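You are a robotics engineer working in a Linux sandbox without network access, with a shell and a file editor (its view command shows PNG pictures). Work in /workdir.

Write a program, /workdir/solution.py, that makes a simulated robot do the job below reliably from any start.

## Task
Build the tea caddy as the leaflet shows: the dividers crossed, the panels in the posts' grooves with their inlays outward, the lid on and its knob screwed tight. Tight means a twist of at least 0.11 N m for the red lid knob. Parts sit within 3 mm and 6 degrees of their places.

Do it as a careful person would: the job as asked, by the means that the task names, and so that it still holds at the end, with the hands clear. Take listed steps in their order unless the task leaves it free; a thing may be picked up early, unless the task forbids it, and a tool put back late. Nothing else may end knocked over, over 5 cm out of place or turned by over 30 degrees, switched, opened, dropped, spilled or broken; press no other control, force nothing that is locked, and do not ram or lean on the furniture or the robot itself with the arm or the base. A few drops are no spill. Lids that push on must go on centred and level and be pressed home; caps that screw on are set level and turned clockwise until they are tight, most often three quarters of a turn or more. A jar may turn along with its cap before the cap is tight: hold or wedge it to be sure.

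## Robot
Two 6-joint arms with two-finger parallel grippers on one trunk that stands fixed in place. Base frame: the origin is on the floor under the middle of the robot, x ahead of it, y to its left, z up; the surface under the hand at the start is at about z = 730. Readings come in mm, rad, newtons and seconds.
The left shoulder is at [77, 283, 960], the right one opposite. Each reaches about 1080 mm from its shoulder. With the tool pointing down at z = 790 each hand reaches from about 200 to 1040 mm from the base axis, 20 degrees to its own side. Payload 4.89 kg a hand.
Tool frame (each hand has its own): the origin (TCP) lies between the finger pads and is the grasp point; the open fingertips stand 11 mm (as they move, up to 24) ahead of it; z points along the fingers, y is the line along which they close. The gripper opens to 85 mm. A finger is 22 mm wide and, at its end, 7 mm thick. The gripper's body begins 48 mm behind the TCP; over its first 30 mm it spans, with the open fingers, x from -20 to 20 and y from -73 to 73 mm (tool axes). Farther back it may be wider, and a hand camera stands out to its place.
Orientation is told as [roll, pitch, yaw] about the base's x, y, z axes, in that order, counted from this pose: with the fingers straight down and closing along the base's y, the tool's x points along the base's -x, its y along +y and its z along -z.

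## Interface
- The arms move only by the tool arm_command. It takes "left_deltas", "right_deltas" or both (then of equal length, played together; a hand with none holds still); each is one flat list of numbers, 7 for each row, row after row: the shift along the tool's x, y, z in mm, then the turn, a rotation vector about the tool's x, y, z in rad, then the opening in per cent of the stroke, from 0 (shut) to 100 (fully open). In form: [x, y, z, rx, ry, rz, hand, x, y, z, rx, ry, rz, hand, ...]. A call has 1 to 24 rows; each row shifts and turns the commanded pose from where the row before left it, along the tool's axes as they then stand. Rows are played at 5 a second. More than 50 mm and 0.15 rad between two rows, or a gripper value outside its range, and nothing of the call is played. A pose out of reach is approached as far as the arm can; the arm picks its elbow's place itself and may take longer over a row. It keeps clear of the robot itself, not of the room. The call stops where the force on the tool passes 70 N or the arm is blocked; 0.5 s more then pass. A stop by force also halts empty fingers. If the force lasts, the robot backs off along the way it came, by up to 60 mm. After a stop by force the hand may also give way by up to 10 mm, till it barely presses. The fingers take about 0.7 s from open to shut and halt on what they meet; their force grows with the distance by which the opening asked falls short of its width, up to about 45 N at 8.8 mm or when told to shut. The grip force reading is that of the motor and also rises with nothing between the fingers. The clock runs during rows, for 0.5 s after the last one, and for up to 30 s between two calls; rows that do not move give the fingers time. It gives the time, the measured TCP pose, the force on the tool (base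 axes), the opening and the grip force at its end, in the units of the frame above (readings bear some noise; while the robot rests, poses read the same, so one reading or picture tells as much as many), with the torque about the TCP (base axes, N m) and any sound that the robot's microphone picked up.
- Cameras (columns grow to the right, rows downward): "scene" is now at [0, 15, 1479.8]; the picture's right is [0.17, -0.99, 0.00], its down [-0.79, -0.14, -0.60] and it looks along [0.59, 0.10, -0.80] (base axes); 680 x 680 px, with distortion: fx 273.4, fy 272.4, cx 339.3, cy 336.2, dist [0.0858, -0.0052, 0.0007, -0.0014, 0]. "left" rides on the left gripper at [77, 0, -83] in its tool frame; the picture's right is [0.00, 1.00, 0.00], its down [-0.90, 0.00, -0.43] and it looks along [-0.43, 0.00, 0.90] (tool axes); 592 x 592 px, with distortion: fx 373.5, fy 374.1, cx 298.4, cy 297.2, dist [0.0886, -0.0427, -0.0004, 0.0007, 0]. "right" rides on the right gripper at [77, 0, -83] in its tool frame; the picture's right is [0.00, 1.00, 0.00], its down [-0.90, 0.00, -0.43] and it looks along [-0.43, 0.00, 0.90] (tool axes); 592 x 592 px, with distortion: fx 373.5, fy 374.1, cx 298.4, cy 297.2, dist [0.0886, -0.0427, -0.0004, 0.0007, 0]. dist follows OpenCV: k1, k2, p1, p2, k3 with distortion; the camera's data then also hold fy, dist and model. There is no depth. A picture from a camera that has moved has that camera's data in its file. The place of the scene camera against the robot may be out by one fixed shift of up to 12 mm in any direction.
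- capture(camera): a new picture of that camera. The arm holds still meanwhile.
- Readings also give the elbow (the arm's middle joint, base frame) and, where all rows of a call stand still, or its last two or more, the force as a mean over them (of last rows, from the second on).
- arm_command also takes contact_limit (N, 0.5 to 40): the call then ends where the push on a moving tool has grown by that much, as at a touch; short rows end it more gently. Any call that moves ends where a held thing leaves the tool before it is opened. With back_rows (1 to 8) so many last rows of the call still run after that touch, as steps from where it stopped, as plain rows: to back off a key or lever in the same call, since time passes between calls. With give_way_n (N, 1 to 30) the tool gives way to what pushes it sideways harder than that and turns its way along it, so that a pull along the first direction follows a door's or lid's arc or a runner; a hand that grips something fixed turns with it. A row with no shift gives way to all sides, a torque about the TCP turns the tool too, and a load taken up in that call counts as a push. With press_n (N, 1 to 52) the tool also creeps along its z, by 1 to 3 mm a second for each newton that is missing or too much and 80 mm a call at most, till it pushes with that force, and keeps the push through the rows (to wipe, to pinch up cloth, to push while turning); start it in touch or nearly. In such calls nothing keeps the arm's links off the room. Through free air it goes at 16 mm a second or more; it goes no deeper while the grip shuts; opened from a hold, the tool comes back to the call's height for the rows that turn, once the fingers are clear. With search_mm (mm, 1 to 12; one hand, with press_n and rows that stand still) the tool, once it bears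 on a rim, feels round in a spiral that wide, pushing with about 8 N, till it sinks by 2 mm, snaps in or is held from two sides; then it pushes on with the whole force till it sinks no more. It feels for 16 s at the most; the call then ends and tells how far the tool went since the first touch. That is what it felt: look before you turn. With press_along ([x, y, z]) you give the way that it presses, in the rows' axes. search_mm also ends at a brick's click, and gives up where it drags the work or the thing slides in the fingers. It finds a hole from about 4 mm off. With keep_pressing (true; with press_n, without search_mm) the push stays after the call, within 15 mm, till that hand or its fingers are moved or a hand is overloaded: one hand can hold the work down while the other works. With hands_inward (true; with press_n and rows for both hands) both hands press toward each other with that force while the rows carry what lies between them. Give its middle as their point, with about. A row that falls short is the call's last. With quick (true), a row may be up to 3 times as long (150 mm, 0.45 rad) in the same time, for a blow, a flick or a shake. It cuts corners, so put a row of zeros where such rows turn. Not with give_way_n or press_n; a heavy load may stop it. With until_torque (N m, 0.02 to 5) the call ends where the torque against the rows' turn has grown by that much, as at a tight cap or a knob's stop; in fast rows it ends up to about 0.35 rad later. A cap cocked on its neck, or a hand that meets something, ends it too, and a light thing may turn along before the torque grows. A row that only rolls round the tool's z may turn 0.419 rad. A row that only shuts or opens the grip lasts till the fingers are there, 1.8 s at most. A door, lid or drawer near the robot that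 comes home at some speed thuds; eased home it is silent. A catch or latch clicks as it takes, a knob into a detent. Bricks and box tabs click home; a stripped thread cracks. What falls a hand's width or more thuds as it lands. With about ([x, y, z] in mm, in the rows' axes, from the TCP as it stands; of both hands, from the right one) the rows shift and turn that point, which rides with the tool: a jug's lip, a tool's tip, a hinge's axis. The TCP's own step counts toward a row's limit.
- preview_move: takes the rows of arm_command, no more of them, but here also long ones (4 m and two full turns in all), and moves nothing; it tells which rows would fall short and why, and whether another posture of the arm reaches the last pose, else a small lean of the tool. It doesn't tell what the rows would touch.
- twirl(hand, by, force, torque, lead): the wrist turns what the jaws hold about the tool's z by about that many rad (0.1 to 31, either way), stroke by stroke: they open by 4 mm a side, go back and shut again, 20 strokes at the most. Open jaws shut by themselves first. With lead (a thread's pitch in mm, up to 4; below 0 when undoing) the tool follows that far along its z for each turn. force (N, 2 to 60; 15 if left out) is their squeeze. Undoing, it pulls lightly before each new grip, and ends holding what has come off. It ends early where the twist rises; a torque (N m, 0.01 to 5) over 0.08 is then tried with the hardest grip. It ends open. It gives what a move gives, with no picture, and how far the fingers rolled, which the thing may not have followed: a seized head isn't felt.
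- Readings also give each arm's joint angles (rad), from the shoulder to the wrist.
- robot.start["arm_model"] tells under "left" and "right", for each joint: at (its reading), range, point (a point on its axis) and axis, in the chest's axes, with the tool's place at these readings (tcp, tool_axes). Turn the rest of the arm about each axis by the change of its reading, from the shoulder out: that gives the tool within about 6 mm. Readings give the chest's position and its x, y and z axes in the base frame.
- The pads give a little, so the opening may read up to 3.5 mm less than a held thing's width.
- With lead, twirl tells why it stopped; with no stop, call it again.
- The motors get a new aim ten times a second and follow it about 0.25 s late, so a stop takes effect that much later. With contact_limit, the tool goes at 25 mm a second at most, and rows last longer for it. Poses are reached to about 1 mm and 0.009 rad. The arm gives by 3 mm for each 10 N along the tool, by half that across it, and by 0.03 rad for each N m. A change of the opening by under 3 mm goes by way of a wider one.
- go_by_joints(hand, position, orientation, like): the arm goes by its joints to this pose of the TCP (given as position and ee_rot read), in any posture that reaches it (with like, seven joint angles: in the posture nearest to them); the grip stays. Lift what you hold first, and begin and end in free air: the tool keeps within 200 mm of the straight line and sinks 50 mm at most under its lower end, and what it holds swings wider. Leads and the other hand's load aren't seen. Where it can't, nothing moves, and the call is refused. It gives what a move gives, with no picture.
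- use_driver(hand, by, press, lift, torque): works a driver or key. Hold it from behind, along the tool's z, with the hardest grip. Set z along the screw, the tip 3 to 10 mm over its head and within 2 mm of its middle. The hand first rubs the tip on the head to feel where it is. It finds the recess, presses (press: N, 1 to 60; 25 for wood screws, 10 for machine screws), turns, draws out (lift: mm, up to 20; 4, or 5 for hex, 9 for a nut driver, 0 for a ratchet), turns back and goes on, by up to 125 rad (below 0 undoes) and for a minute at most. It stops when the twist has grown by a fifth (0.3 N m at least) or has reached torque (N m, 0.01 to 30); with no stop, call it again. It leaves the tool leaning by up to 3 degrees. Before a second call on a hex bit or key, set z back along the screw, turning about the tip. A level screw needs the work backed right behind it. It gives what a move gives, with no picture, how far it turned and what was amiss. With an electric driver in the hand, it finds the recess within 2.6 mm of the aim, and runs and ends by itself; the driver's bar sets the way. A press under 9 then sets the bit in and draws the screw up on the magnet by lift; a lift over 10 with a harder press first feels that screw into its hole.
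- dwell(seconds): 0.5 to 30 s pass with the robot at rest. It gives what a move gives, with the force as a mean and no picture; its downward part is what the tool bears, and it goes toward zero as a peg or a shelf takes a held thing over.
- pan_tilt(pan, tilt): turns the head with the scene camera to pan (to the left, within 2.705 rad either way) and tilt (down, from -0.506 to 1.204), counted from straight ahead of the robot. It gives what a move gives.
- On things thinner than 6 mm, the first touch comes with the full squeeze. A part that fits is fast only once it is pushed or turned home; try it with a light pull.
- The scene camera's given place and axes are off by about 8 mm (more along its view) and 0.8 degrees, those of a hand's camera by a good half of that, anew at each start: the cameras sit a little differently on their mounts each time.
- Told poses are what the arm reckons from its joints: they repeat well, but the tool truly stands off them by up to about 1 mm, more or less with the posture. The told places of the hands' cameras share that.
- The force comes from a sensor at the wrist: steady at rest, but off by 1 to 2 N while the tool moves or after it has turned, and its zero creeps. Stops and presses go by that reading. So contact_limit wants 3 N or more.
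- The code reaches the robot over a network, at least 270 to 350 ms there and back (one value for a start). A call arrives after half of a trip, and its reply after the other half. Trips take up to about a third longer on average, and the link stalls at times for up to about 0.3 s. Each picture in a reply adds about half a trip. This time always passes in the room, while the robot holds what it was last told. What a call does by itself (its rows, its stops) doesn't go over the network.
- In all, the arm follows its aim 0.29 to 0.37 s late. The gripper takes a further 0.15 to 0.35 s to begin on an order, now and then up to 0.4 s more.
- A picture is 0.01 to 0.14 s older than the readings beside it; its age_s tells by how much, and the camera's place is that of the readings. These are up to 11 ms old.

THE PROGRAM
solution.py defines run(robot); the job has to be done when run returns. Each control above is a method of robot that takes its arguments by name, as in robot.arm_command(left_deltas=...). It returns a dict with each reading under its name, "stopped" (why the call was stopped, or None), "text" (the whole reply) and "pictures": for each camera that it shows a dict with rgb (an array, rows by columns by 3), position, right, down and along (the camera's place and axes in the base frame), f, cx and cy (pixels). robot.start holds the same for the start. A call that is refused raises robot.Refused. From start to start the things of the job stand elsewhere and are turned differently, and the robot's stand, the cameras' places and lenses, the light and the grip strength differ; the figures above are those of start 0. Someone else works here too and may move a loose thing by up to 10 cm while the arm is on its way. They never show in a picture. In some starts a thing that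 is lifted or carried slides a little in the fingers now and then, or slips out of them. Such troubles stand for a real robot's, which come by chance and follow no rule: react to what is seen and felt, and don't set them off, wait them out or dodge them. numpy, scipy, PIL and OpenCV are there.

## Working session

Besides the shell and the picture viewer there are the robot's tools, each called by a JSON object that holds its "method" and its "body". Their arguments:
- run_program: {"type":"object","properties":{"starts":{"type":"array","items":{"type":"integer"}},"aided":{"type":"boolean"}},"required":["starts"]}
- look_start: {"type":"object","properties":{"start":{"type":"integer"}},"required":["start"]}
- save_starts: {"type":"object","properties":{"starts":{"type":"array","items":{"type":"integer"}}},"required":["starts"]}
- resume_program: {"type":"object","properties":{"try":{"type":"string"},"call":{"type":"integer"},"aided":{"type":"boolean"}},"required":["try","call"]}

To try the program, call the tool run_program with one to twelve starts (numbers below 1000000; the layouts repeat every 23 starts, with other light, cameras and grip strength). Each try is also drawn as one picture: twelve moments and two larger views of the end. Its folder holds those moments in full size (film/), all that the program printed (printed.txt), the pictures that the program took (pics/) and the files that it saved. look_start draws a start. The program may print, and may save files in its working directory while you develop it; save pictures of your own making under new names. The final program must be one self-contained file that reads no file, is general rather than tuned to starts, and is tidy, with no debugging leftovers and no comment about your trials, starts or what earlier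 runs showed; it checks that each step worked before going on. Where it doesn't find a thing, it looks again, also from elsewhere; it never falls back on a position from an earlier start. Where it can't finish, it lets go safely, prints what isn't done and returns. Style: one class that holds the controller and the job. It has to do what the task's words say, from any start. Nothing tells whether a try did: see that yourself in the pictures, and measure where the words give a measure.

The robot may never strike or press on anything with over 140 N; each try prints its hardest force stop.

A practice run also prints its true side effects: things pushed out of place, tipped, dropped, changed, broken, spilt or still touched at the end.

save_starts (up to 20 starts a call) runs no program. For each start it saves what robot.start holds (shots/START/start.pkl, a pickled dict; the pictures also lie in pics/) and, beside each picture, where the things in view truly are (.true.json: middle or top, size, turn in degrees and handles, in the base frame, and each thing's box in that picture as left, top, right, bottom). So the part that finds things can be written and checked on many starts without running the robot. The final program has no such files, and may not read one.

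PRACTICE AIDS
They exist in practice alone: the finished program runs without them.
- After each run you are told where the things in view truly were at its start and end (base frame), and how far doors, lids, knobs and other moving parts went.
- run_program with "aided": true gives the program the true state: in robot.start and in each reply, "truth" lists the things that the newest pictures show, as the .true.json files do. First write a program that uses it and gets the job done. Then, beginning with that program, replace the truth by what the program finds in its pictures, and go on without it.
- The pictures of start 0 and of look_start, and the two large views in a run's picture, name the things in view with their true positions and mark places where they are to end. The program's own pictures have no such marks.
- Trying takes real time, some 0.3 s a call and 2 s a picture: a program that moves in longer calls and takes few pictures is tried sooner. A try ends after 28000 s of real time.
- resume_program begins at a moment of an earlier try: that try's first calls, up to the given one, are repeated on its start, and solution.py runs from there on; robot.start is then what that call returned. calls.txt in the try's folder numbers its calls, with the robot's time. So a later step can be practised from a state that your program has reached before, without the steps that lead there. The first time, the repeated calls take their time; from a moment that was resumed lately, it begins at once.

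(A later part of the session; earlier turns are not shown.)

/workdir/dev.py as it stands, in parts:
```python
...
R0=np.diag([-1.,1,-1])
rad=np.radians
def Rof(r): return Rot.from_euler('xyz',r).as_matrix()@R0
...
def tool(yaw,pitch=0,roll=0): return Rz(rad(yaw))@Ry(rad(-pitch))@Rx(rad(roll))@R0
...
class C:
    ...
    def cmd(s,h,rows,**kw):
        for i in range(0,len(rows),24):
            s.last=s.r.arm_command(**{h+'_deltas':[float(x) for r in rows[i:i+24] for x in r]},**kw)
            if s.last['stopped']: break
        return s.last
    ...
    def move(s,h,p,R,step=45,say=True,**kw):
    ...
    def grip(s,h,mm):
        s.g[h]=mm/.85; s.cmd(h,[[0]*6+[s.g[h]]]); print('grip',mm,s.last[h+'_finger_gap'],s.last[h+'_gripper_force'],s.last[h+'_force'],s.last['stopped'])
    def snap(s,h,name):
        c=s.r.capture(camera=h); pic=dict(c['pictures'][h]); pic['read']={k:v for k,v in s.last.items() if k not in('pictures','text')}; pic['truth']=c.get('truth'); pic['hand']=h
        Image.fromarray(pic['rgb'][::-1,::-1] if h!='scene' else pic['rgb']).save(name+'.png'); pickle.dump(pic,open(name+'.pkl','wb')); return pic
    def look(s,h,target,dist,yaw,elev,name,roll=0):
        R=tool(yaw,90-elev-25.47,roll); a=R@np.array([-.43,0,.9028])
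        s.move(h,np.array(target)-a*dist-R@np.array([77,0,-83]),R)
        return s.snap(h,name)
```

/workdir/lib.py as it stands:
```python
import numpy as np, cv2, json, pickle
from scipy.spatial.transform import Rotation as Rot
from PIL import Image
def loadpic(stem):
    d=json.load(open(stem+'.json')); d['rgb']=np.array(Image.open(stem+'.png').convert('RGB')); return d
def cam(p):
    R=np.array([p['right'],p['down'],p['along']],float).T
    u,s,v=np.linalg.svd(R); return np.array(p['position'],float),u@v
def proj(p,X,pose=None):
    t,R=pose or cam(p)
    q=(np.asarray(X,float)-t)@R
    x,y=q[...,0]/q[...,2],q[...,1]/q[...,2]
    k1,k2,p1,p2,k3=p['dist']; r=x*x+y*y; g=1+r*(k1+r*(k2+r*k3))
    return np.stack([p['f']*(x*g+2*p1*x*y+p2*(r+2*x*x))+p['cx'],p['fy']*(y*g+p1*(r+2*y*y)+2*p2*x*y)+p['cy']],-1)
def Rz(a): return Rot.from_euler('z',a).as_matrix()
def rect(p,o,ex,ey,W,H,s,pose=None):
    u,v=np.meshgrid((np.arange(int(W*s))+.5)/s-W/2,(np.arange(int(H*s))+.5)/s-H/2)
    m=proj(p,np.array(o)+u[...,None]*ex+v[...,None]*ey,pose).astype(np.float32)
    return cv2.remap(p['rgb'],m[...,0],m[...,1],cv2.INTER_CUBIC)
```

```bash
cd /workdir; cat $(ls -d runs/*|tail -1)/printed.txt
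```

```text
left to [739. 194. 880.] err [-0.2  1.   0.5] [ 0.002  0.001 -0.   ] d 624 rho 0.92 F [-1.6, 0.3, -0.1] None
arr 3.3 [738.8, 195.0, 880.5] [0.002, -0.001, 0.785] [0.133, 0.639, 0.0, 1.405, 2.044, 1.574, 0.918] [-1.6, 0.3, -0.1]
dwell 4.7 [738.8, 195.0, 880.6] [0.002, -0.001, 0.785] [0.133, 0.639, 0.0, 1.403, 2.044, 1.574, 0.918] [-1.6, 0.5, -0.2]
dwell 6.2 [738.8, 195.0, 880.6] [0.002, -0.001, 0.785] [0.133, 0.639, 0.0, 1.403, 2.044, 1.574, 0.918] [-1.7, 0.4, -0.3]
dwell 7.6 [738.8, 195.0, 880.6] [0.002, -0.001, 0.785] [0.133, 0.639, 0.0, 1.403, 2.044, 1.574, 0.918] [-1.5, 0.3, 0.2]
[684.8 140.  963.5] [0.6378 0.6372 0.4327]
zero 10.3 [738.7, 193.8, 879.6] [0.002, -0.001, 0.785] [0.134, 0.641, 0.0, 1.403, 2.046, 1.574, 0.92] [-2.0, 0.7, 0.3]
zero 11.5 [738.7, 193.8, 879.5] [0.002, -0.001, 0.785] [0.134, 0.641, 0.0, 1.403, 2.046, 1.574, 0.918] [-1.9, 0.6, 0.4]
zero 12.7 [738.7, 193.8, 879.5] [0.002, -0.001, 0.785] [0.134, 0.641, 0.0, 1.403, 2.046, 1.574, 0.918] [-2.2, 0.7, 0.4]
step 13.9 [738.7, 193.8, 879.5] [0.002, -0.001, 0.785] [0.134, 0.641, 0.0, 1.403, 2.046, 1.574, 0.918] [-1.9, 0.6, 0.0]
[684.9 138.9 962.7] [0.638  0.6369 0.4328]
dwell 15.9 [738.7, 193.8, 879.5] [0.002, -0.001, 0.785] [0.134, 0.641, 0.0, 1.403, 2.046, 1.574, 0.918] [-1.6, 0.8, 0.1]
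step 17.1 [738.7, 193.8, 879.5] [0.002, -0.001, 0.785] [0.134, 0.641, 0.0, 1.403, 2.046, 1.574, 0.918] [-1.6, 1.2, 0.3]
[684.9 138.9 962.7] [0.638  0.6369 0.4328]
dwell 19.1 [738.7, 193.8, 879.5] [0.002, -0.001, 0.785] [0.134, 0.641, 0.0, 1.403, 2.046, 1.574, 0.918] [-1.5, 0.8, 0.1]
step 20.4 [738.7, 193.8, 879.5] [0.002, -0.001, 0.785] [0.134, 0.641, 0.0, 1.403, 2.046, 1.574, 0.918] [-1.6, 0.6, -0.1]
[684.9 138.9 962.7] [0.6381 0.6369 0.4328]
dwell 22.4 [738.7, 193.8, 879.5] [0.002, -0.001, 0.785] [0.134, 0.641, 0.0, 1.403, 2.046, 1.574, 0.918] [-1.7, 0.6, 0.1]
step 23.6 [737.8, 193.0, 879.5] [0.002, -0.001, 0.785] [0.136, 0.641, 0.0, 1.407, 2.046, 1.574, 0.92] [-1.5, 1.1, -0.2]
[683.6 137.9 962.6] [0.638  0.637  0.4329]
dwell 25.6 [737.8, 193.0, 879.6] [0.002, -0.001, 0.785] [0.136, 0.641, 0.0, 1.407, 2.046, 1.574, 0.92] [-1.7, 0.4, -0.3]
step 26.9 [738.8, 194.0, 879.6] [0.002, -0.001, 0.785] [0.134, 0.641, 0.0, 1.403, 2.046, 1.574, 0.92] [-1.8, 0.4, -0.5]
[684.6 138.8 962.9] [0.6377 0.6372 0.4328]
dwell 29.0 [738.6, 193.8, 879.7] [0.002, -0.001, 0.785] [0.134, 0.641, 0.0, 1.405, 2.046, 1.574, 0.92] [-1.9, 0.7, -0.5]
step 30.2 [738.6, 193.8, 879.7] [0.002, -0.001, 0.785] [0.134, 0.641, 0.0, 1.405, 2.046, 1.574, 0.92] [-2.0, 0.9, -0.6]
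[684.6 138.7 962.9] [0.6377 0.6371 0.433 ]
dwell 32.2 [738.6, 193.8, 879.7] [0.002, -0.001, 0.785] [0.134, 0.641, 0.0, 1.405, 2.046, 1.574, 0.92] [-1.9, 0.9, -0.8]
z 33.4 [738.9, 193.5, 859.8] [0.002, -0.001, 0.785] [0.134, 0.665, 0.0, 1.421, 2.086, 1.574, 0.92] [-1.5, 0.2, 0.0]
[684.7 138.4 942.8] [0.6377 0.637  0.433 ]
dwell 35.6 [738.7, 193.5, 859.9] [0.002, -0.001, 0.785] [0.134, 0.663, 0.0, 1.422, 2.086, 1.574, 0.92] [-1.6, -0.1, -0.5]
z 37.3 [738.6, 193.4, 879.8] [0.002, -0.001, 0.785] [0.134, 0.641, 0.0, 1.405, 2.046, 1.574, 0.92] [-1.4, 0.4, -0.6]
[684.3 138.4 962.9] [0.6379 0.637  0.433 ]
dwell 39.3 [738.6, 193.4, 879.7] [0.002, -0.001, 0.785] [0.134, 0.641, 0.0, 1.405, 2.046, 1.574, 0.92] [-1.7, 0.4, -0.6]
z 41.3 [738.7, 193.5, 860.0] [0.002, -0.001, 0.785] [0.134, 0.663, 0.0, 1.422, 2.086, 1.574, 0.92] [-1.8, 0.7, -0.4]
[684.5 138.5 943.1] [0.6379 0.637  0.4328]
dwell 43.4 [738.7, 193.5, 860.0] [0.002, -0.001, 0.785] [0.134, 0.663, 0.0, 1.422, 2.086, 1.574, 0.92] [-1.6, 0.8, -0.5]
z 45.7 [738.5, 193.6, 880.0] [0.002, -0.001, 0.785] [0.134, 0.641, 0.0, 1.405, 2.044, 1.574, 0.92] [-2.2, 0.4, -0.6]
[684.3 138.6 963. ] [0.638  0.6369 0.4328]
dwell 47.8 [738.5, 193.6, 880.1] [0.002, -0.001, 0.785] [0.134, 0.641, 0.0, 1.405, 2.044, 1.574, 0.92] [-2.3, 0.4, -0.8]
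dict_keys(['stopped', 'text', 'taken', 'pictures'])
dict_keys(['position', 'right', 'down', 'along', 'f', 'cx', 'cy', 'fy', 'dist', 'model', 'age_s', 'rgb'])
left hand would fall short: row 1 (row 1: joint 3 at its end (1 is at the shoulder); short by 70.0 mm and 0.0 rad; no clear posture reaches the last pose from here; it does with the tool turned by [0.0, -0.524, 0.0] rad about the base axes)
{'stopped': None, 'text': 'every row is in reach', 'every row is in reach': '', 'pictures': {}}
```

```bash
cd /workdir; cat > t1.py <<'E'
from lib import *
ref=None
R=Rz(np.radians(45))
for n in ['a0','a1','a2','a3','a4','a5','a6','b0','b1','b2','b3']:
    p=pickle.load(open(f'runs/006_start1/{n}.pkl','rb'))
    out=[]
    if ref is None: p0=p
    for pose in ([cam(p)] if n in('b0','b2') else [cam(p),cam(p0)]):
        im=rect(p,[739+25,194+25,757],np.array([1.,0,0]),np.array([0,1.,0]),80,80,4,pose).astype(np.float32).mean(2)
        if ref is None: ref=im
        W=np.eye(2,3,dtype=np.float32); cv2.findTransformECC(ref,im,W,cv2.MOTION_TRANSLATION,(3,100,1e-6),None,5)
        out.append(np.round(-W[:,2]/4,2))
    print(n,p['position'],'resid w/ told pose, motion vs a0',out)
E
python3 t1.py
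```

```text
a0 [684.8 140.  963.5] resid w/ told pose, motion vs a0 [array([-0., -0.], dtype=float32), array([-0., -0.], dtype=float32)]
a1 [684.9 138.9 962.7] resid w/ told pose, motion vs a0 [array([-0.38, -0.11], dtype=float32), array([-0.57, -1.58], dtype=float32)]
a2 [684.9 138.9 962.7] resid w/ told pose, motion vs a0 [array([-0.35, -0.12], dtype=float32), array([-0.55, -1.58], dtype=float32)]
a3 [684.9 138.9 962.7] resid w/ told pose, motion vs a0 [array([-0.38, -0.09], dtype=float32), array([-0.57, -1.58], dtype=float32)]
a4 [683.6 137.9 962.6] resid w/ told pose, motion vs a0 [array([ 0.03, -0.15], dtype=float32), array([-1.54, -2.59], dtype=float32)]
a5 [684.6 138.8 962.9] resid w/ told pose, motion vs a0 [array([-0.28, -0.45], dtype=float32), array([-0.78, -1.83], dtype=float32)]
a6 [684.6 138.7 962.9] resid w/ told pose, motion vs a0 [array([-0.29, -0.38], dtype=float32), array([-0.73, -1.84], dtype=float32)]
b0 [684.7 138.4 942.8] resid w/ told pose, motion vs a0 [array([-0.24, -0.38], dtype=float32)]
b1 [684.3 138.4 962.9] resid w/ told pose, motion vs a0 [array([-0.08, -0.15], dtype=float32), array([-0.82, -1.89], dtype=float32)]
b2 [684.5 138.5 943.1] resid w/ told pose, motion vs a0 [array([-0.14, -0.44], dtype=float32)]
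b3 [684.3 138.6 963. ] resid w/ told pose, motion vs a0 [array([-0.03, -0.29], dtype=float32), array([-0.75, -1.83], dtype=float32)]
```

```bash
cd /workdir; cat > exp.py <<'E'
def run(robot):
    c=C(robot); L='left'
    c.move(L,[739,194,880],tool(45))
    c.cmd(L,[[0,0,-3,0,0,0,100],[0,0,3,0,0,0,100]])
    P,R=c.pose(L); rng=np.random.default_rng(0)
    def rep(tag):
        p,Q=c.pose(L); print(tag,np.round(p-P,2),np.round(Rot.from_matrix(Q@R.T).as_rotvec()*1000,1))
    def do(rows,**kw):
        nonlocal P,R
        for r in rows:
            P=P+R@np.array(r[:3]); R=R@Rot.from_rotvec(r[3:6]).as_matrix()
        c.cmd(L,[list(r)+[100] for r in rows],**kw)
    for k in range(10):
        d=rng.uniform(-.6,.6,2); a=rng.uniform(-.004,.004,3)
        do([[*d,-3,*a],[0,0,3,0,0,0]]); rep('detour')
    for k in range(8):
        d=rng.uniform(-.6,.6,2); a=rng.uniform(-.004,.004,3)
        do([[*d,0,*a]]); rep('direct')
    for k in range(8):
        s=(-1)**k
        do([[30*s,20*s,0,0,0,.12*s]]*3+[[0,0,-3,0,0,0],[0,0,3,0,0,0]]); rep('long+detour')
    for k in range(6):
        s=(-1)**k
        do([[30*s,20*s,0,0,0,.12*s]]*3+[[0,0,3*s,0,0,0]]); rep('long+short')
    for k in range(6):
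        s=(-1)**k
        do([[0,0,4*s,0,0,0]]*5,contact_limit=5); rep('guarded')
    for k in range(6):
        s=(-1)**k
        do([[0,0,1.5*s,0,0,0]]*6); rep('1.5mm rows')
    for k in range(6):
        s=(-1)**k
        do([[0,0,.5*s,0,0,0]]*7); rep('.5mm rows')
    # touch the base's middle pad
    c.grip(L,0); c.move(L,[739,194,795],tool(45)); P,R=c.pose(L)
    for lim,st in [(4,2),(4,5),(10,2),(20,2)]:
        c.cmd(L,[[0,0,st,0,0,0,0]]*int(24/st),contact_limit=lim); print(c.last['stopped'],c.last['left_position'],c.last['left_force'],c.last['time'])
        c.last=robot.dwell(seconds=.5); print(c.last['left_position'],c.last['left_force'])
        c.cmd(L,[[0,0,0,0,0,0,0]]*2); print(c.last['left_position'],c.last['left_force'])
        c.cmd(L,[[0,0,-10,0,0,0,0]]); print(c.last['left_position'],c.last['left_force'])
    c.cmd(L,[[0,0,0,0,0,0,0]]*10,press_n=15); print(c.last['text'])
    c.cmd(L,[[0,0,0,0,0,0,0]]*2); print(c.last['left_position'],c.last['left_force'])
    c.cmd(L,[[0,0,-20,0,0,0,0]]); print(c.last['left_position'],c.last['left_force'])
E
cat dev.py exp.py > solution.py
```

```text
(no output)
```

{"method": "run_program", "body": {"starts": [1], "aided": true}}

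```text
start 1: the program ran to its end; ended at 130 s after 73 calls; force stops 0; side effects: none; picture: runs/007_start1/film.png
truly, at the start (base frame, mm): grooved corner post middle [628.0, -35.0, 772.0], turned -1.0 degrees; inlaid side panel middle [824.0, 371.0, 767.0], turned -135.0 degrees; slotted divider middle [923.0, 470.0, 759.0], turned -135.0 degrees; grooved corner post middle [719.0, 356.0, 763.0], turned -164.0 degrees; inlaid side panel middle [872.0, 323.0, 767.0], turned -135.0 degrees; slotted divider middle [971.0, 422.0, 759.0], turned -135.0 degrees; grooved corner post middle [556.0, 229.0, 763.0], turned -72.0 degrees; inlaid side panel middle [920.0, 275.0, 767.0], turned -135.0 degrees; slotted divider middle [1019.0, 374.0, 759.0], turned -135.0 degrees; grooved corner post middle [713.0, -85.0, 750.0], turned -118.0 degrees; inlaid side panel middle [968.0, 227.0, 767.0], turned -135.0 degrees; slotted divider middle [1067.0, 326.0, 759.0], turned -135.0 degrees; veneered caddy lid middle [532.0, 80.0, 756.0], turned -141.0 degrees; red lid knob middle [408.0, -161.0, 745.0], turned 99.0 degrees; caddy leaflet middle [973.0, -123.0, 863.0], turned -124.0 degrees; caddy base middle [739.0, 194.0, 749.0], turned -135.0 degrees
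truly, at the end (base frame, mm): grooved corner post middle [628.0, -35.0, 772.0], turned -1.0 degrees; inlaid side panel middle [824.0, 371.0, 767.0], turned -135.0 degrees; slotted divider middle [923.0, 470.0, 759.0], turned -135.0 degrees; grooved corner post middle [719.0, 356.0, 763.0], turned -164.0 degrees; inlaid side panel middle [872.0, 323.0, 767.0], turned -135.0 degrees; slotted divider middle [971.0, 422.0, 759.0], turned -135.0 degrees; grooved corner post middle [556.0, 229.0, 763.0], turned -72.0 degrees; inlaid side panel middle [920.0, 275.0, 767.0], turned -135.0 degrees; slotted divider middle [1019.0, 374.0, 759.0], turned -135.0 degrees; grooved corner post middle [713.0, -85.0, 750.0], turned -118.0 degrees; inlaid side panel middle [968.0, 227.0, 767.0], turned -135.0 degrees; slotted divider middle [1067.0, 326.0, 759.0], turned -135.0 degrees; veneered caddy lid middle [532.0, 80.0, 756.0], turned -141.0 degrees; red lid knob middle [408.0, -161.0, 745.0], turned 99.0 degrees; caddy base middle [739.0, 194.0, 749.0], turned -135.0 degrees; caddy parts board middle [767.0, 166.0, 740.0], turned -135.0 degrees
8 -0.3 -0.6]
.5mm rows [ 0.56 -0.23 -0.15] [-4.8 -0.3 -0.6]
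.5mm rows [ 0.43 -0.26  0.26] [-4.8 -0.3 -0.6]
grip 0 0.0 31.5 [-0.5, 0.2, -1.5] None
left to [739. 194. 795.] err [-0.3 -0.3 -0.4] [ 0.001 -0.001 -0.003] d 608 rho 0.92 F [-0.7, -0.4, -0.1] None
stopped in row 9 (left hand): the force on the tool changed by as much as was asked; the commanded pose now lies on the row's line, as far along as the tool got [738.5, 194.1, 783.2] [0.7, 0.7, 0.5] 101.2
[738.4, 194.1, 783.2] [0.3, 0.8, 0.2]
[738.4, 194.1, 783.2] [0.4, 0.8, -0.2]
[738.4, 194.0, 793.0] [-0.3, 0.1, -1.0]
stopped in row 4 (left hand): the force on the tool changed by as much as was asked; the commanded pose now lies on the row's line, as far along as the tool got [738.3, 194.0, 783.2] [0.3, 0.1, 1.9] 106.7
[738.3, 194.0, 783.2] [0.4, 0.3, 1.2]
[738.3, 194.0, 783.2] [0.6, 0.2, 1.3]
[738.8, 193.9, 793.1] [0.1, 0.5, 0.4]
stopped in row 9 (left hand): the force on the tool changed by as much as was asked; the commanded pose now lies on the row's line, as far along as the tool got [738.4, 193.8, 783.2] [0.4, 0.5, 1.7] 113.4
[738.3, 193.8, 783.2] [-0.7, 0.4, 1.1]
[738.3, 193.8, 783.2] [-0.4, 0.1, 1.2]
[738.3, 193.8, 793.2] [-0.3, 0.0, 0.1]
stopped in row 11 (left hand): the force on the tool changed by as much as was asked; the commanded pose now lies on the row's line, as far along as the tool got [738.6, 193.9, 783.3] [-0.2, 0.0, 2.4] 120.3
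[738.6, 193.9, 783.3] [0.0, 0.1, 1.1]
[738.6, 193.9, 783.3] [-0.1, -0.3, 1.1]
[738.7, 193.7, 792.6] [1.0, 0.0, 0.0]
time: 127.2
left_position: [738.6, 194.1, 783.2]
left_ee_rot: [0.0, -0.002, 0.782]
left_force: [-4.1, 1.6, 16.1]
left_mean force: [-3.17, 1.36, 12.62]
left_wrist_torque: [-0.09, 0.14, 0.03]
left_finger_gap: 0.0
left_gripper_force: 29.6
left_joint angles: [0.133, 0.764, 0.0, 1.471, 2.238, 1.573, 0.915]
left_elbow: [351.1, 373.9, 1266.8]
right_position: [621.6, -200.2, 1000.0]
right_ee_rot: [0.0, -0.002, 0.0]
right_force: [0.2, 0.1, -0.5]
right_mean force: [0.07, 0.02, -0.49]
right_wrist_torque: [-0.04, 0.02, 0.0]
right_finger_gap: 85.0
right_gripper_force: 0.1
right_joint angles: [0.148, 0.281, 0.0, 1.62, 1.901, 1.571, 0.148]
right_elbow: [175.1, -395.9, 1367.9]
left joints allow a turn about the tool's z of: [3.84, -2.094]
chest position: [-0.4, -0.0, 960.0]
chest axes: [[1.0, 0.0, 0.0005], [0.0, 1.0, 0.0001], [-0.0005, -0.0001, 1.0]]
head pan, tilt: [0.024, 0.866]
[738.6, 194.1, 783.2] [-4.3, 1.8, 15.8]
[738.3, 194.0, 796.5] [0.9, -0.3, -0.2]
```

```bash
cd /workdir; cat $(ls -d runs/*|tail -1)/printed.txt
```

```text
left to [739. 194. 880.] err [0.5 1.  0.7] [ 0.004 -0.001 -0.005] d 624 rho 0.92 F [-2.1, 0.4, 0.0] None
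detour [-0.08  0.2  -0.1 ] [-5.3  0.2  2.5]
detour [-0.14  0.56 -0.2 ] [-3.8  1.2  6. ]
detour [-0.4   0.05 -0.49] [-4.5 -2.6  0.8]
detour [-0.28  0.46  0.  ] [-6.7  0.2  0.2]
detour [-0.2   0.09 -0.4 ] [-3.5  1.7  1.1]
detour [-0.09 -0.52 -0.7 ] [-1.2  1.9  2.4]
detour [-0.01 -0.27 -0.3 ] [-0.6 -0.   2.6]
detour [-0.28  0.7  -0.5 ] [-4.4 -1.6  1.4]
detour [-0.67 -0.19 -0.1 ] [-4.8 -0.2  0.6]
detour [-0.58  0.37 -0.3 ] [-6.4  2.9  3.2]
direct [-0.55  0.03 -0.2 ] [-6.8  0.5  2.8]
direct [-0.89 -0.22 -0.21] [-6.5  3.7 -0.8]
direct [-0.12 -0.04 -0.31] [-8.4  0.9  5.6]
direct [-0.23  0.26 -0.31] [-6.6  4.1  2.5]
direct [ 0.24  0.01 -0.31] [-5.8 -0.2  2.5]
direct [ 0.28 -0.16 -0.31] [-0.5  0.   2.3]
direct [-0.5   0.26 -0.1 ] [-5.8 -1.4  1.6]
direct [-0.12  0.18 -0.1 ] [-5.5  3.2  3.4]
long+detour [-0.76 -0.83 -0.17] [-5.4 -1.9  5.3]
long+detour [ 0.34 -0.01 -0.1 ] [-2.7  0.4  5.4]
long+detour [-0.6  -0.62 -0.08] [-5.2  2.5  5.3]
long+detour [-0.39 -0.2  -0.01] [-6.9  1.8  5.4]
long+detour [-0.13 -0.11  0.21] [-8.   1.3  7.3]
long+detour [ 0.07  0.1  -0.42] [-8.3  0.4  3.4]
long+detour [-0.37 -1.    0.01] [-7.1  1.7  5.3]
long+detour [ 0.44  0.01 -0.12] [-5.5  3.2  6.4]
long+short [-0.06 -0.97 -0.2 ] [-1.  -2.1  0.3]
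long+short [-0.1  -0.38 -0.33] [-0.5  3.9  1.4]
long+short [-0.2  -0.56 -0.61] [-2.8 -2.9  4.3]
long+short [ 0.47  0.13 -0.14] [-4.1  0.4  3.4]
long+short [ 0.07 -1.05  0.18] [-6.2 -0.1  7.3]
long+short [ 0.93  0.14 -0.44] [-4.8 -0.3  1.4]
guarded [ 0.14 -0.1  -0.05] [-4.8 -0.3 -0.6]
guarded [ 0.33 -0.36 -0.04] [-4.8 -0.3 -0.6]
guarded [ 0.14 -0.1   0.15] [-4.8 -0.3 -0.6]
guarded [ 0.43 -0.46 -0.14] [-4.8 -0.3 -0.6]
guarded [ 0.14 -0.3  -0.45] [-4.8 -0.3 -0.6]
guarded [ 0.63  0.44 -0.44] [-4.8 -0.3 -0.6]
1.5mm rows [ 0.56 -0.09 -0.35] [-4.8 -0.3 -0.6]
1.5mm rows [ 0.43 -0.66 -0.04] [-4.8 -0.3 -0.6]
1.5mm rows [ 0.46 -0.29 -0.05] [-4.8 -0.3 -0.6]
1.5mm rows [ 0.23  0.24 -0.14] [-4.8 -0.3 -0.6]
1.5mm rows [0.36 0.11 0.35] [-4.8 -0.3 -0.6]
1.5mm rows [ 0.43 -0.16 -0.04] [-4.8 -0.3 -0.6]
.5mm rows [ 0.96 -0.03 -0.25] [-4.8 -0.3 -0.6]
.5mm rows [ 0.43 -0.16 -0.44] [-4.8 -0.3 -0.6]
.5mm rows [ 0.46 -0.13  0.35] [-4.8 -0.3 -0.6]
.5mm rows [ 0.33 -0.26 -0.04] [-4.8 -0.3 -0.6]
.5mm rows [ 0.56 -0.23 -0.15] [-4.8 -0.3 -0.6]
.5mm rows [ 0.43 -0.26  0.26] [-4.8 -0.3 -0.6]
grip 0 0.0 31.5 [-0.5, 0.2, -1.5] None
left to [739. 194. 795.] err [-0.3 -0.3 -0.4] [ 0.001 -0.001 -0.003] d 608 rho 0.92 F [-0.7, -0.4, -0.1] None
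stopped in row 9 (left hand): the force on the tool changed by as much as was asked; the commanded pose now lies on the row's line, as far along as the tool got [738.5, 194.1, 783.2] [0.7, 0.7, 0.5] 101.2
[738.4, 194.1, 783.2] [0.3, 0.8, 0.2]
[738.4, 194.1, 783.2] [0.4, 0.8, -0.2]
[738.4, 194.0, 793.0] [-0.3, 0.1, -1.0]
stopped in row 4 (left hand): the force on the tool changed by as much as was asked; the commanded pose now lies on the row's line, as far along as the tool got [738.3, 194.0, 783.2] [0.3, 0.1, 1.9] 106.7
[738.3, 194.0, 783.2] [0.4, 0.3, 1.2]
[738.3, 194.0, 783.2] [0.6, 0.2, 1.3]
[738.8, 193.9, 793.1] [0.1, 0.5, 0.4]
stopped in row 9 (left hand): the force on the tool changed by as much as was asked; the commanded pose now lies on the row's line, as far along as the tool got [738.4, 193.8, 783.2] [0.4, 0.5, 1.7] 113.4
[738.3, 193.8, 783.2] [-0.7, 0.4, 1.1]
[738.3, 193.8, 783.2] [-0.4, 0.1, 1.2]
[738.3, 193.8, 793.2] [-0.3, 0.0, 0.1]
stopped in row 11 (left hand): the force on the tool changed by as much as was asked; the commanded pose now lies on the row's line, as far along as the tool got [738.6, 193.9, 783.3] [-0.2, 0.0, 2.4] 120.3
[738.6, 193.9, 783.3] [0.0, 0.1, 1.1]
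[738.6, 193.9, 783.3] [-0.1, -0.3, 1.1]
[738.7, 193.7, 792.6] [1.0, 0.0, 0.0]
time: 127.2
left_position: [738.6, 194.1, 783.2]
left_ee_rot: [0.0, -0.002, 0.782]
left_force: [-4.1, 1.6, 16.1]
left_mean force: [-3.17, 1.36, 12.62]
left_wrist_torque: [-0.09, 0.14, 0.03]
left_finger_gap: 0.0
left_gripper_force: 29.6
left_joint angles: [0.133, 0.764, 0.0, 1.471, 2.238, 1.573, 0.915]
left_elbow: [351.1, 373.9, 1266.8]
right_position: [621.6, -200.2, 1000.0]
right_ee_rot: [0.0, -0.002, 0.0]
right_force: [0.2, 0.1, -0.5]
right_mean force: [0.07, 0.02, -0.49]
right_wrist_torque: [-0.04, 0.02, 0.0]
right_finger_gap: 85.0
right_gripper_force: 0.1
right_joint angles: [0.148, 0.281, 0.0, 1.62, 1.901, 1.571, 0.148]
right_elbow: [175.1, -395.9, 1367.9]
left joints allow a turn about the tool's z of: [3.84, -2.094]
chest position: [-0.4, -0.0, 960.0]
chest axes: [[1.0, 0.0, 0.0005], [0.0, 1.0, 0.0001], [-0.0005, -0.0001, 1.0]]
head pan, tilt: [0.024, 0.866]
[738.6, 194.1, 783.2] [-4.3, 1.8, 15.8]
[738.3, 194.0, 796.5] [0.9, -0.3, -0.2]
```

```bash
cd /workdir; cat > vis.py <<'E'
from lib import *
from dev import Rof,rad,tool,Ry,Rx
from types import SimpleNamespace as NS
def T(R=np.eye(3),p=(0,0,0)):
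    M=np.eye(4);M[:3,:3]=R;M[:3,3]=p;return M
def ex(v): return T(cv2.Rodrigues(np.array(v[3:6],float))[0],v[:3])
def ap(M,X): return X@M[:3,:3].T+M[:3,3]
def load(f,gam=1.0):
    p=pickle.load(open(f,'rb')); t,R=cam(p)
    img=(p['rgb']/255.).astype(np.float32)**gam*255
    return NS(p=p,T=T(R,t),img=cv2.GaussianBlur(img,(0,0),.7),rgb=p['rgb'],hand=p.get('hand'))
def px(v,X,C): return proj(v.p,X,(C[:3,3],C[:3,:3]))
def samp(segs,counts):
    P=[];D=[]
    for (a,b),n in zip(segs,counts):
        a=np.array(a,float);b=np.array(b,float);L=np.linalg.norm(b-a);m=min(1.2/L,.3)
        s=np.linspace(m,1-m,n) if n>1 else np.array([.5]);P.append(a+s[:,None]*(b-a));D.append(np.tile((b-a)/L,(n,1)))
    return np.vstack(P),np.vstack(D)
def hidden(eye,X,boxes):
    if not len(boxes): return np.zeros(len(X),bool)
    B=np.array(boxes,float);lo=B[:,0::2]+.03;hi=B[:,1::2]-.03;d=(eye-X)[:,None,:]+1e-9
    a=(lo-X[:,None])/d;b=(hi-X[:,None])/d
    t0=np.minimum(a,b).max(2);t1=np.maximum(a,b).min(2)
    return ((t1>np.maximum(t0,0))&(t0<1)).any(1)
def match(v,X,D,C,r):
    u=px(v,X,C);t=px(v,X+D*.5,C)-u;t/=np.linalg.norm(t,axis=1)[:,None]+1e-9;n=np.c_[-t[:,1],t[:,0]]
    s=np.arange(-r-1,r+1.01,.5);prof=0
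    for k in(-1,0,1):
        m=(u[:,None]+s[None,:,None]*n[:,None]+k*t[:,None]).astype(np.float32)
        prof=prof+cv2.remap(v.img,m[...,0],m[...,1],cv2.INTER_LINEAR,borderMode=cv2.BORDER_REPLICATE)/3
    g=np.linalg.norm(prof[:,2:]-prof[:,:-2],axis=2);s=s[1:-1]
    pk=(g[:,1:-1]>=g[:,:-2])&(g[:,1:-1]>=g[:,2:])
    sc=np.minimum(g[:,1:-1],40)*pk*np.exp(-.5*(s[1:-1]/(.7*r))**2);i=sc.argmax(1)+1;k=np.arange(len(X))
    a,b,c=g[k,i-1],g[k,i],g[k,i+1];off=s[i]+.25*(a-c)/(a-2*b+c-1e-6)
    w=np.clip((b-3)/10,0,1)*(sc.max(1)>0)*((u>4)&(u<587)).all(1)
    return u+np.clip(off,-r-1,r+1)[:,None]*n,n,w
def fit(views,model,x0,sig,radii=(8,5,3,2,2),say=False):
    """model(x,i)->(segs,boxes,pose,campose)"""
    x=np.array(x0,float);sig=np.array(sig,float)
    for r in radii:
        obs=[]
        for i,v in enumerate(views):
            segs,boxes,M,C=model(x,i);cnt=[max(1,int(np.linalg.norm(np.subtract(*s))/2.5)) for s in segs]
            P,D=samp(segs,cnt);eye=ap(np.linalg.inv(M),C[:3,3]);ok=~hidden(eye,P,boxes)
            if 'read' in v.p:
                rd=v.p['read'];H=T(Rof(rd[v.hand+'_ee_rot']),rd[v.hand+'_position']);g=rd[v.hand+'_finger_gap']/2;Hi=np.linalg.inv(H)
                tip=26 if g<35 else 14
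                ok&=~hidden(ap(Hi,v.T[:3,3]),ap(Hi@M,P),[[-13,13,g-1,g+16,-30,tip],[-13,13,-g-16,-g+1,-30,tip],[-22,22,g-8,75,-90,-12],[-22,22,-75,8-g,-90,-12],[-38,38,-40,40,-200,-60]])
            q,n,w=match(v,ap(M,P),D@M[:3,:3].T,C,r);obs.append((cnt,q,n,w*ok))
        def res(x):
            o=[]
            for i,v in enumerate(views):
                segs,boxes,M,C=model(x,i);cnt,q,n,w=obs[i]
                o.append(((px(v,ap(M,samp(segs,cnt)[0]),C)-q)*n).sum(1))
            return np.concatenate(o)
        W=np.concatenate([o[3] for o in obs]);e=res(x);h=sig*1e-3
        J=np.array([(res(x+np.eye(len(x))[k]*h[k])-e)/h[k] for k in range(len(x))]).T;dx=np.zeros(len(x))
        for c in(r,r/2,r/4,r/4):
            w=W/(1+((e+J@dx)/c)**2)**2/.5**2
            A=J.T@(J*w[:,None])+np.diag(sig**-2);dx=np.linalg.solve(A,-J.T@(w*e)-(x-x0)/sig**2)
        x=x+dx;e=e+J@dx
        if say:print(r,'inl',(W*(abs(e)<1)).sum()/W.sum(),'rms',np.sqrt((W*e*e*(abs(e)<1)).sum()/(W*(abs(e)<1)).sum()))
    return x,np.sqrt(np.diag(np.linalg.inv(A)))
def draw(v,segs,boxes,M,C,s=3,crop=True):
    im=cv2.resize(cv2.convertScaleAbs(v.rgb,alpha=1.5),None,fx=s,fy=s,interpolation=cv2.INTER_CUBIC)
    P,D=samp(segs,[max(1,int(np.linalg.norm(np.subtract(*g))/1.5)) for g in segs]);P=P[~hidden(ap(np.linalg.inv(M),C[:3,3]),P,boxes)]
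    u=(px(v,ap(M,P),C)+.5)*s-.5
    for a in u: cv2.circle(im,tuple(np.round(a).astype(int)),1,(0,255,255),-1)
    if crop:
        lo=np.maximum(u.min(0)-30,0).astype(int);hi=(u.max(0)+30).astype(int);im=im[lo[1]:hi[1],lo[0]:hi[0]]
    return im
def sheet(ims,f,cols=3,size=520):
    M=np.zeros((size*((len(ims)+cols-1)//cols),size*cols,3),np.uint8)
    for i,im in enumerate(ims):
        k=size/max(im.shape[:2]);im=cv2.resize(im,None,fx=k,fy=k,interpolation=cv2.INTER_AREA)[:size,:size]
        M[i//cols*size:i//cols*size+im.shape[0],i%cols*size:i%cols*size+im.shape[1]]=im
    Image.fromarray(M).save(f)
def loop(pts,z): return [((*pts[i],z),(*pts[(i+1)%len(pts)],z)) for i in range(len(pts))]
def rc(x0,x1,y0,y1): return [(x0,y0),(x1,y0),(x1,y1),(x0,y1)]
def prism(pts,z0,z1): return loop(pts,z0)+loop(pts,z1)+[((*p,z0),(*p,z1)) for p in pts]
def bx(b): return prism(rc(*b[:4]),*b[4:])
E
cat > t1.py <<'E'
from vis import *
import sys
np.set_printoptions(precision=3,suppress=True,linewidth=150)
for gam in (1,2.2):
  V=[load(f'runs/005_start1/cal{i}.pkl',gam) for i in range(8)]
  def model(x,i):
    half,hp,hs,pi,pj,po,ph=x[10:17]
    segs=loop(rc(-half,half,-half,half),0);boxes=[[-half,half,-half,half,-17,0]]
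    for a in(-1,1):
        for b in(-1,1): segs+=loop(rc(a*hp-hs,a*hp+hs,b*hp-hs,b*hp+hs),0)
    S=[(-po,-pj),(-pi,pi),(pj,po)]
    for a in S:
        for b in S: segs+=loop(rc(*a,*b),ph)
    return segs,boxes,T(Rz(x[3]),x[:3]),V[i].T@ex(x[17+6*i:23+6*i])@ex(x[4:10])
  x0=[739,194,756,rad(-135)]+[0]*6+[80,60,6.3,16.2,21.8,48,4]+[0]*48
  sig=[3,3,3,.02]+[5]*3+[.01]*3+[.01,1,1,1,1,1,2]+([.3]*3+[.001]*3)*8
  x,sd=fit(V,model,x0,sig,(12,8,5,3,2,2),True)
  print(x[:4],np.degrees(x[3]),x[4:7],x[7:10]*1000,'\n',x[10:17],'\n',sd[:17]);print(x[17:].reshape(-1,6)*[1,1,1,1e3,1e3,1e3])
  np.save('cal%d.npy'%gam,x)
sheet([draw(V[i],*model(x,i)) for i in range(6)],'m1.png')
E
time python3 t1.py
```

```text
12 inl 0.44879043 rms 0.46525390763217245
8 inl 0.52939105 rms 0.47364660275831333
5 inl 0.855503 rms 0.3562050117056661
3 inl 0.92785543 rms 0.333284060893065
2 inl 0.9513555 rms 0.32143866577402014
2 inl 0.9548101 rms 0.31908723042213577
[739.318 194.206 755.109  -2.36 ] -135.22702230515264 [7.038 0.85  3.961] [-6.042  3.077  0.765] 
 [80.    60.096  6.253 16.213 21.732 48.08   5.336] 
 [0.132 0.127 0.576 0.002 0.223 0.269 0.527 0.    0.001 0.002 0.01  0.017 0.014 0.014 0.018 0.019 0.037]
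[[-0.089 -0.114 -0.145  0.217  0.388  0.181]
 [ 0.082 -0.142  0.048 -0.376  0.133 -0.022]
 [ 0.072 -0.053 -0.074 -0.523 -0.238 -0.304]
 [ 0.014  0.031 -0.009  0.325 -0.353  0.202]
 [-0.099  0.006  0.01   0.089  0.454  0.123]
 [ 0.01   0.116 -0.107  0.695 -0.38   0.333]
 [-0.006  0.2    0.122 -0.424  0.599 -0.205]
 [ 0.04  -0.042  0.169 -0.063 -0.573 -0.3  ]]
12 inl 0.5515446 rms 0.43707345571049866
8 inl 0.5154656 rms 0.4808702846942842
5 inl 0.6653298 rms 0.47429918249459674
3 inl 0.827514 rms 0.3812607643028944
2 inl 0.9197049 rms 0.33577636866417315
2 inl 0.9293214 rms 0.3252454938072824
[737.926 193.44  756.259  -2.34 ] -134.0529443656881 [ 4.204 -0.066  3.154] [ -6.414   4.231 -19.362] 
 [80.    60.026  6.539 16.074 21.845 47.976  5.11 ] 
 [0.141 0.137 0.635 0.003 0.322 0.321 0.585 0.001 0.001 0.003 0.01  0.029 0.026 0.029 0.038 0.045 0.086]
[[-1.704  0.355  1.659 -0.059 -4.581 -0.829]
 [-0.91   0.819 -0.059 -2.59  -1.947 -0.652]
 [ 0.562  0.546 -0.026 -1.078  2.391  0.017]
 [ 1.151  1.468  0.706 -3.303  3.837  0.744]
 [-1.463 -1.212 -0.359  2.912 -3.898  0.474]
 [ 1.247 -0.354 -0.377  1.337  2.431  0.069]
 [ 0.458 -1.338 -1.353  2.818 -0.689 -0.223]
 [ 0.671 -0.274 -0.22  -0.101  2.498  0.205]]
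real	0m9.961s
user	0m9.564s
sys	0m0.284s
```

View /workdir/m1.png

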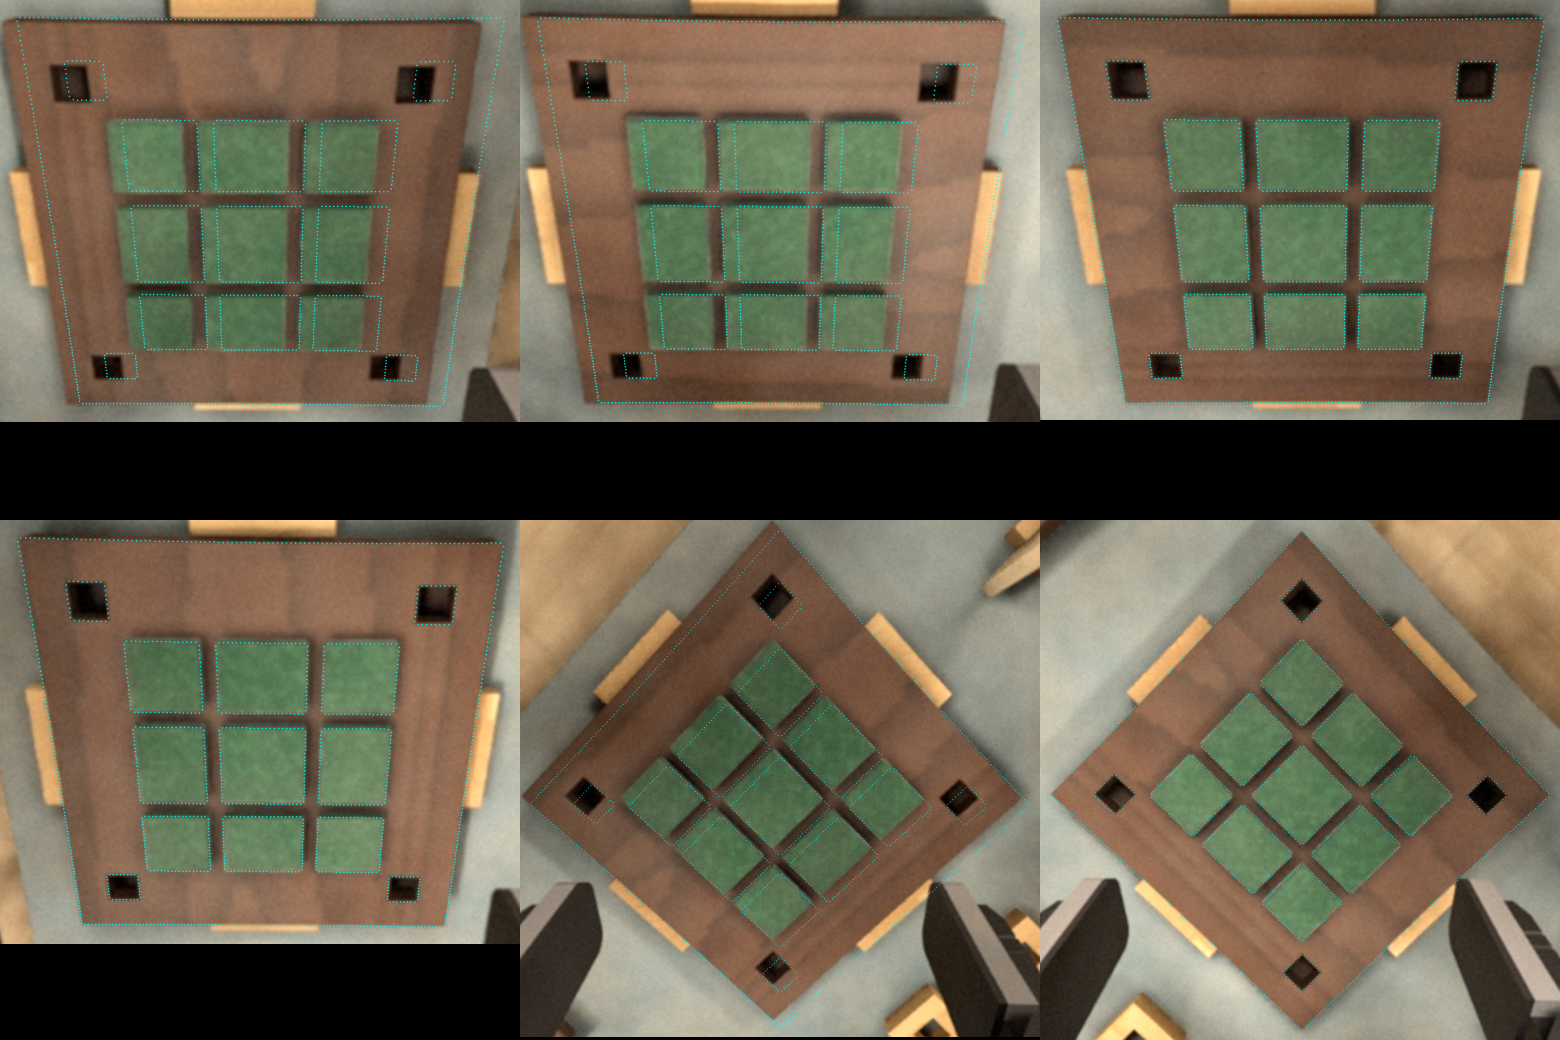

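```bash
cd /workdir; cat > exp.py <<'E'
def run(robot):
    c=C(robot); L='left'; Rr='right'
    B=np.array([704,230,757.]); Q=Rz(rad(-135))
    def b(x,y,z): return B+Q@np.array([x,y,0])+[0,0,z-757]
    c.move(Rr,[550,-300,1000],R0)
    for i,(d,y,e,r) in enumerate([(250,45,64.5,0),(250,135,64.5,0),(250,-45,64.5,0),(250,-135,64.5,0),(200,0,85,0),(220,90,50,15)]):
        c.look(L,B,d,y,e,'cal%d'%i,r)
    for i,(t,d,y,e) in enumerate([(b(-185,0,770),230,-45,50),(b(-185,-30,770),200,-45,64.5),(b(-185,30,770),230,135,60),(b(-185,0,770),230,45,64.5),(b(-325,-30,760),200,-45,45),(b(-325,50,760),220,-30,45),(b(-325,0,760),230,30,45),(b(0,140,750),220,-45,64),(b(0,140,750),220,45,64),(b(200,0,740),400,-135,70)]):
        c.look(L,t,d,y,e,'rack%d'%i)
    for i,(d,y,e) in enumerate([(170,0,64.5),(170,-90,60),(170,-150,60)]):
        c.look(L,[553,299,745],d+30,y,e,'knob%d'%i)
    t=[t for t in c.snap('scene','sc')['truth'] if 'lid' in t['name'] and 'veneer' in t['name']][0]; print(t); P=np.array(t['centre'])
    for i,(d,y,e) in enumerate([(220,2,64.5),(220,92,50),(200,-88,80),(170,-45,55)]):
        c.look(L,P,d,y,e,'lid%d'%i)
    c.move(L,[*P[:2],850],tool(2)); c.grip(L,55); c.move(L,[*P[:2],780],tool(2),contact_limit=8); c.snap(L,'lid_pre'); c.grip(L,0)
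    c.move(L,[*P[:2],900],tool(2)); c.snap(L,'lid_held')
    c.move(L,[600,100,1080],tool(0))
    c.move(Rr,[600,-250,1050],tool(90,40))
    c.look(Rr,[600,100,1055],250,90,0,'lidside')
    c.move(L,[600,100,1080],tool(0,0,-45)); c.snap(Rr,'lidunder')
    c.move(L,[600,100,1080],tool(0,0,45)); c.snap(Rr,'lidunder2')
    c.move(L,[600,100,1080],tool(0)); c.snap(L,'lid_held2')
    c.look(Rr,[600,100,1160],250,90,0,'gripside')
E
cat dev.py exp.py > solution.py
```

```text
(no output)
```

{"method": "run_program", "body": {"starts": [0], "aided": true}}

```text
start 0: the program ran to its end; ended at 148 s after 71 calls; force stops 0; side effects: caddy lid is still touched; picture: runs/008_start0/film.png
truly, at the start (base frame, mm): grooved corner post middle [768.0, 13.0, 763.0], turned 128.0 degrees; inlaid side panel middle [788.0, 407.0, 767.0], turned -135.0 degrees; slotted divider middle [887.0, 506.0, 759.0], turned -135.0 degrees; grooved corner post middle [691.0, 13.0, 772.0], turned 13.0 degrees; inlaid side panel middle [837.0, 358.0, 767.0], turned -135.0 degrees; slotted divider middle [936.0, 457.0, 759.0], turned -135.0 degrees; grooved corner post middle [561.0, 327.0, 763.0], turned 95.0 degrees; inlaid side panel middle [885.0, 310.0, 767.0], turned -135.0 degrees; slotted divider middle [984.0, 409.0, 759.0], turned -135.0 degrees; grooved corner post middle [971.0, 165.0, 763.0], turned -95.0 degrees; inlaid side panel middle [933.0, 262.0, 767.0], turned -135.0 degrees; slotted divider middle [1032.0, 361.0, 759.0], turned -135.0 degrees; veneered caddy lid middle [539.0, 78.0, 756.0], turned 2.0 degrees; red lid knob middle [553.0, 299.0, 745.0], turned 153.0 degrees; caddy base middle [704.0, 230.0, 749.0], turned -135.0 degrees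; caddy parts board middle [732.0, 202.0, 740.0], turned -135.0 degrees
truly, at the end (base frame, mm): grooved corner post middle [768.0, 13.0, 763.0], turned 128.0 degrees; inlaid side panel middle [788.0, 407.0, 767.0], turned -135.0 degrees; slotted divider middle [887.0, 506.0, 759.0], turned -135.0 degrees; grooved corner post middle [691.0, 13.0, 772.0], turned 13.0 degrees; inlaid side panel middle [837.0, 358.0, 767.0], turned -135.0 degrees; slotted divider middle [936.0, 457.0, 759.0], turned -135.0 degrees; grooved corner post middle [561.0, 327.0, 763.0], turned 95.0 degrees; inlaid side panel middle [885.0, 310.0, 767.0], turned -135.0 degrees; slotted divider middle [984.0, 409.0, 759.0], turned -135.0 degrees; inlaid side panel middle [933.0, 262.0, 767.0], turned -135.0 degrees; slotted divider middle [1032.0, 361.0, 759.0], turned -135.0 degrees; veneered caddy lid middle [601.0, 99.0, 1056.0], turned 1.0 degrees; red lid knob middle [553.0, 299.0, 745.0], turned 153.0 degrees; caddy base middle [704.0, 230.0, 749.0], turned -135.0 degrees; caddy parts board middle [732.0, 202.0, 740.0], turned -135.0 degrees
-0.006 -0.003] d 652 rho 0.37 F [0.8, 1.1, 0.5] None
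left to [789.8 144.2 865.4] err [-0.7 -0.1  0.1] [0.007 0.007 0.   ] d 682 rho -0.60 F [-1.1, 0.8, -1.2] None
left to [789.8 117.8 865.4] err [ 0.2 -0.  -0.2] [-0.005  0.002 -0.001] d 693 rho 1.01 F [1.2, 1.1, 0.7] None
left to [ 610.7  136.7 1025.9] err [-0.6  0.3 -0.2] [0.002 0.001 0.002] d 582 rho -2.07 F [-3.7, 0.5, -1.7] None
left to [543.9 299.  842.6] err [ 1.3  0.  -0.4] [-0.    -0.001 -0.003] d 400 rho -0.03 F [0.3, 0.2, 0.3] None
left to [553.  315.7 841.5] err [ 0.3 -0.2 -0.1] [ 0.001 -0.003  0.002] d 402 rho -1.67 F [-3.0, 0.1, -1.8] None
left to [567.4 307.3 841.5] err [-0.2 -0.5 -0. ] [ 0.001 -0.    -0.003] d 437 rho -2.68 F [-3.9, 0.7, -2.2] None
{'name': 'veneered caddy lid', 'centre': [539.0, 78.0, 756.0], 'size': [150.0, 150.0, 35.0], 'yaw': 2.0, 'tilt': 0, 'foot_top_z': [739.0, 774.0]}
left to [521.4  77.4 871.6] err [0.8 1.  1.5] [-0.004  0.004  0.   ] d 484 rho 0.44 F [0.1, 1.2, -0.6] None
left to [540.6  32.  863.5] err [-0.4 -0.7 -0.4] [-0.002 -0.005 -0.001] d 567 rho 2.16 F [2.7, 1.2, 1.8] None
left to [539.6  60.7 852.4] err [ 0.9 -0.2  0.9] [-0.001 -0.002  0.002] d 547 rho -1.01 F [-2.5, 0.8, -1.5] None
left to [533.5  83.5 826.1] err [-1.  -0.2 -0. ] [0.004 0.002 0.001] d 435 rho -0.42 F [-1.1, 0.8, -0.9] None
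left to [539.  78. 850.] err [ 0.9  0.6 -0.2] [-0.     0.006  0.001] d 491 rho 0.43 F [-0.5, 0.7, -0.8] None
grip 55 55.1 0.0 [-0.1, 0.5, -0.3] None
left to [539.  78. 780.] err [-0.3  0.2  0. ] [ 0.    -0.002  0.   ] d 477 rho 0.43 F [0.3, -0.4, 0.4] None
grip 0 44.1 44.4 [0.4, 0.2, 0.7] None
left to [539.  78. 900.] err [ 0.   0.6 -0.2] [ 0.    -0.002  0.   ] d 507 rho 0.43 F [0.2, -0.2, -2.4] None
left to [ 600.  100. 1080.] err [ 0.7 -0.6 -0.3] [0.002 0.001 0.002] d 628 rho 0.32 F [0.8, 0.0, -2.4] None
right to [ 600. -250. 1050.] err [ 0.1  0.1 -0.3] [-0.002 -0.004 -0.007] d 517 rho 1.86 F [-0.9, 3.0, -1.4] None
right to [ 600.   -41.9 1088.8] err [-0.7  0.   0.4] [-0.002  0.006  0.003] d 500 rho 1.46 F [0.2, 4.2, -1.5] None
left to [ 600.  100. 1080.] err [0.5 0.5 1.1] [-0.004 -0.002 -0.   ] d 529 rho 0.04 F [1.7, -0.9, -2.5] None
left to [ 600.  100. 1080.] err [-0.5  0.2 -1.4] [ 0.006  0.001 -0.003] d 714 rho 0.72 F [-1.3, 0.4, -1.6] None
left to [ 600.  100. 1080.] err [ 0.9 -0.5  0.9] [ 0.    -0.002  0.004] d 628 rho 0.32 F [-0.4, -0.3, -2.1] None
right to [ 600.   -41.9 1193.8] err [ 0.3 -0.4 -0.1] [-0.    -0.003  0.008] d 555 rho 1.46 F [-0.3, 4.2, -1.3] None
```

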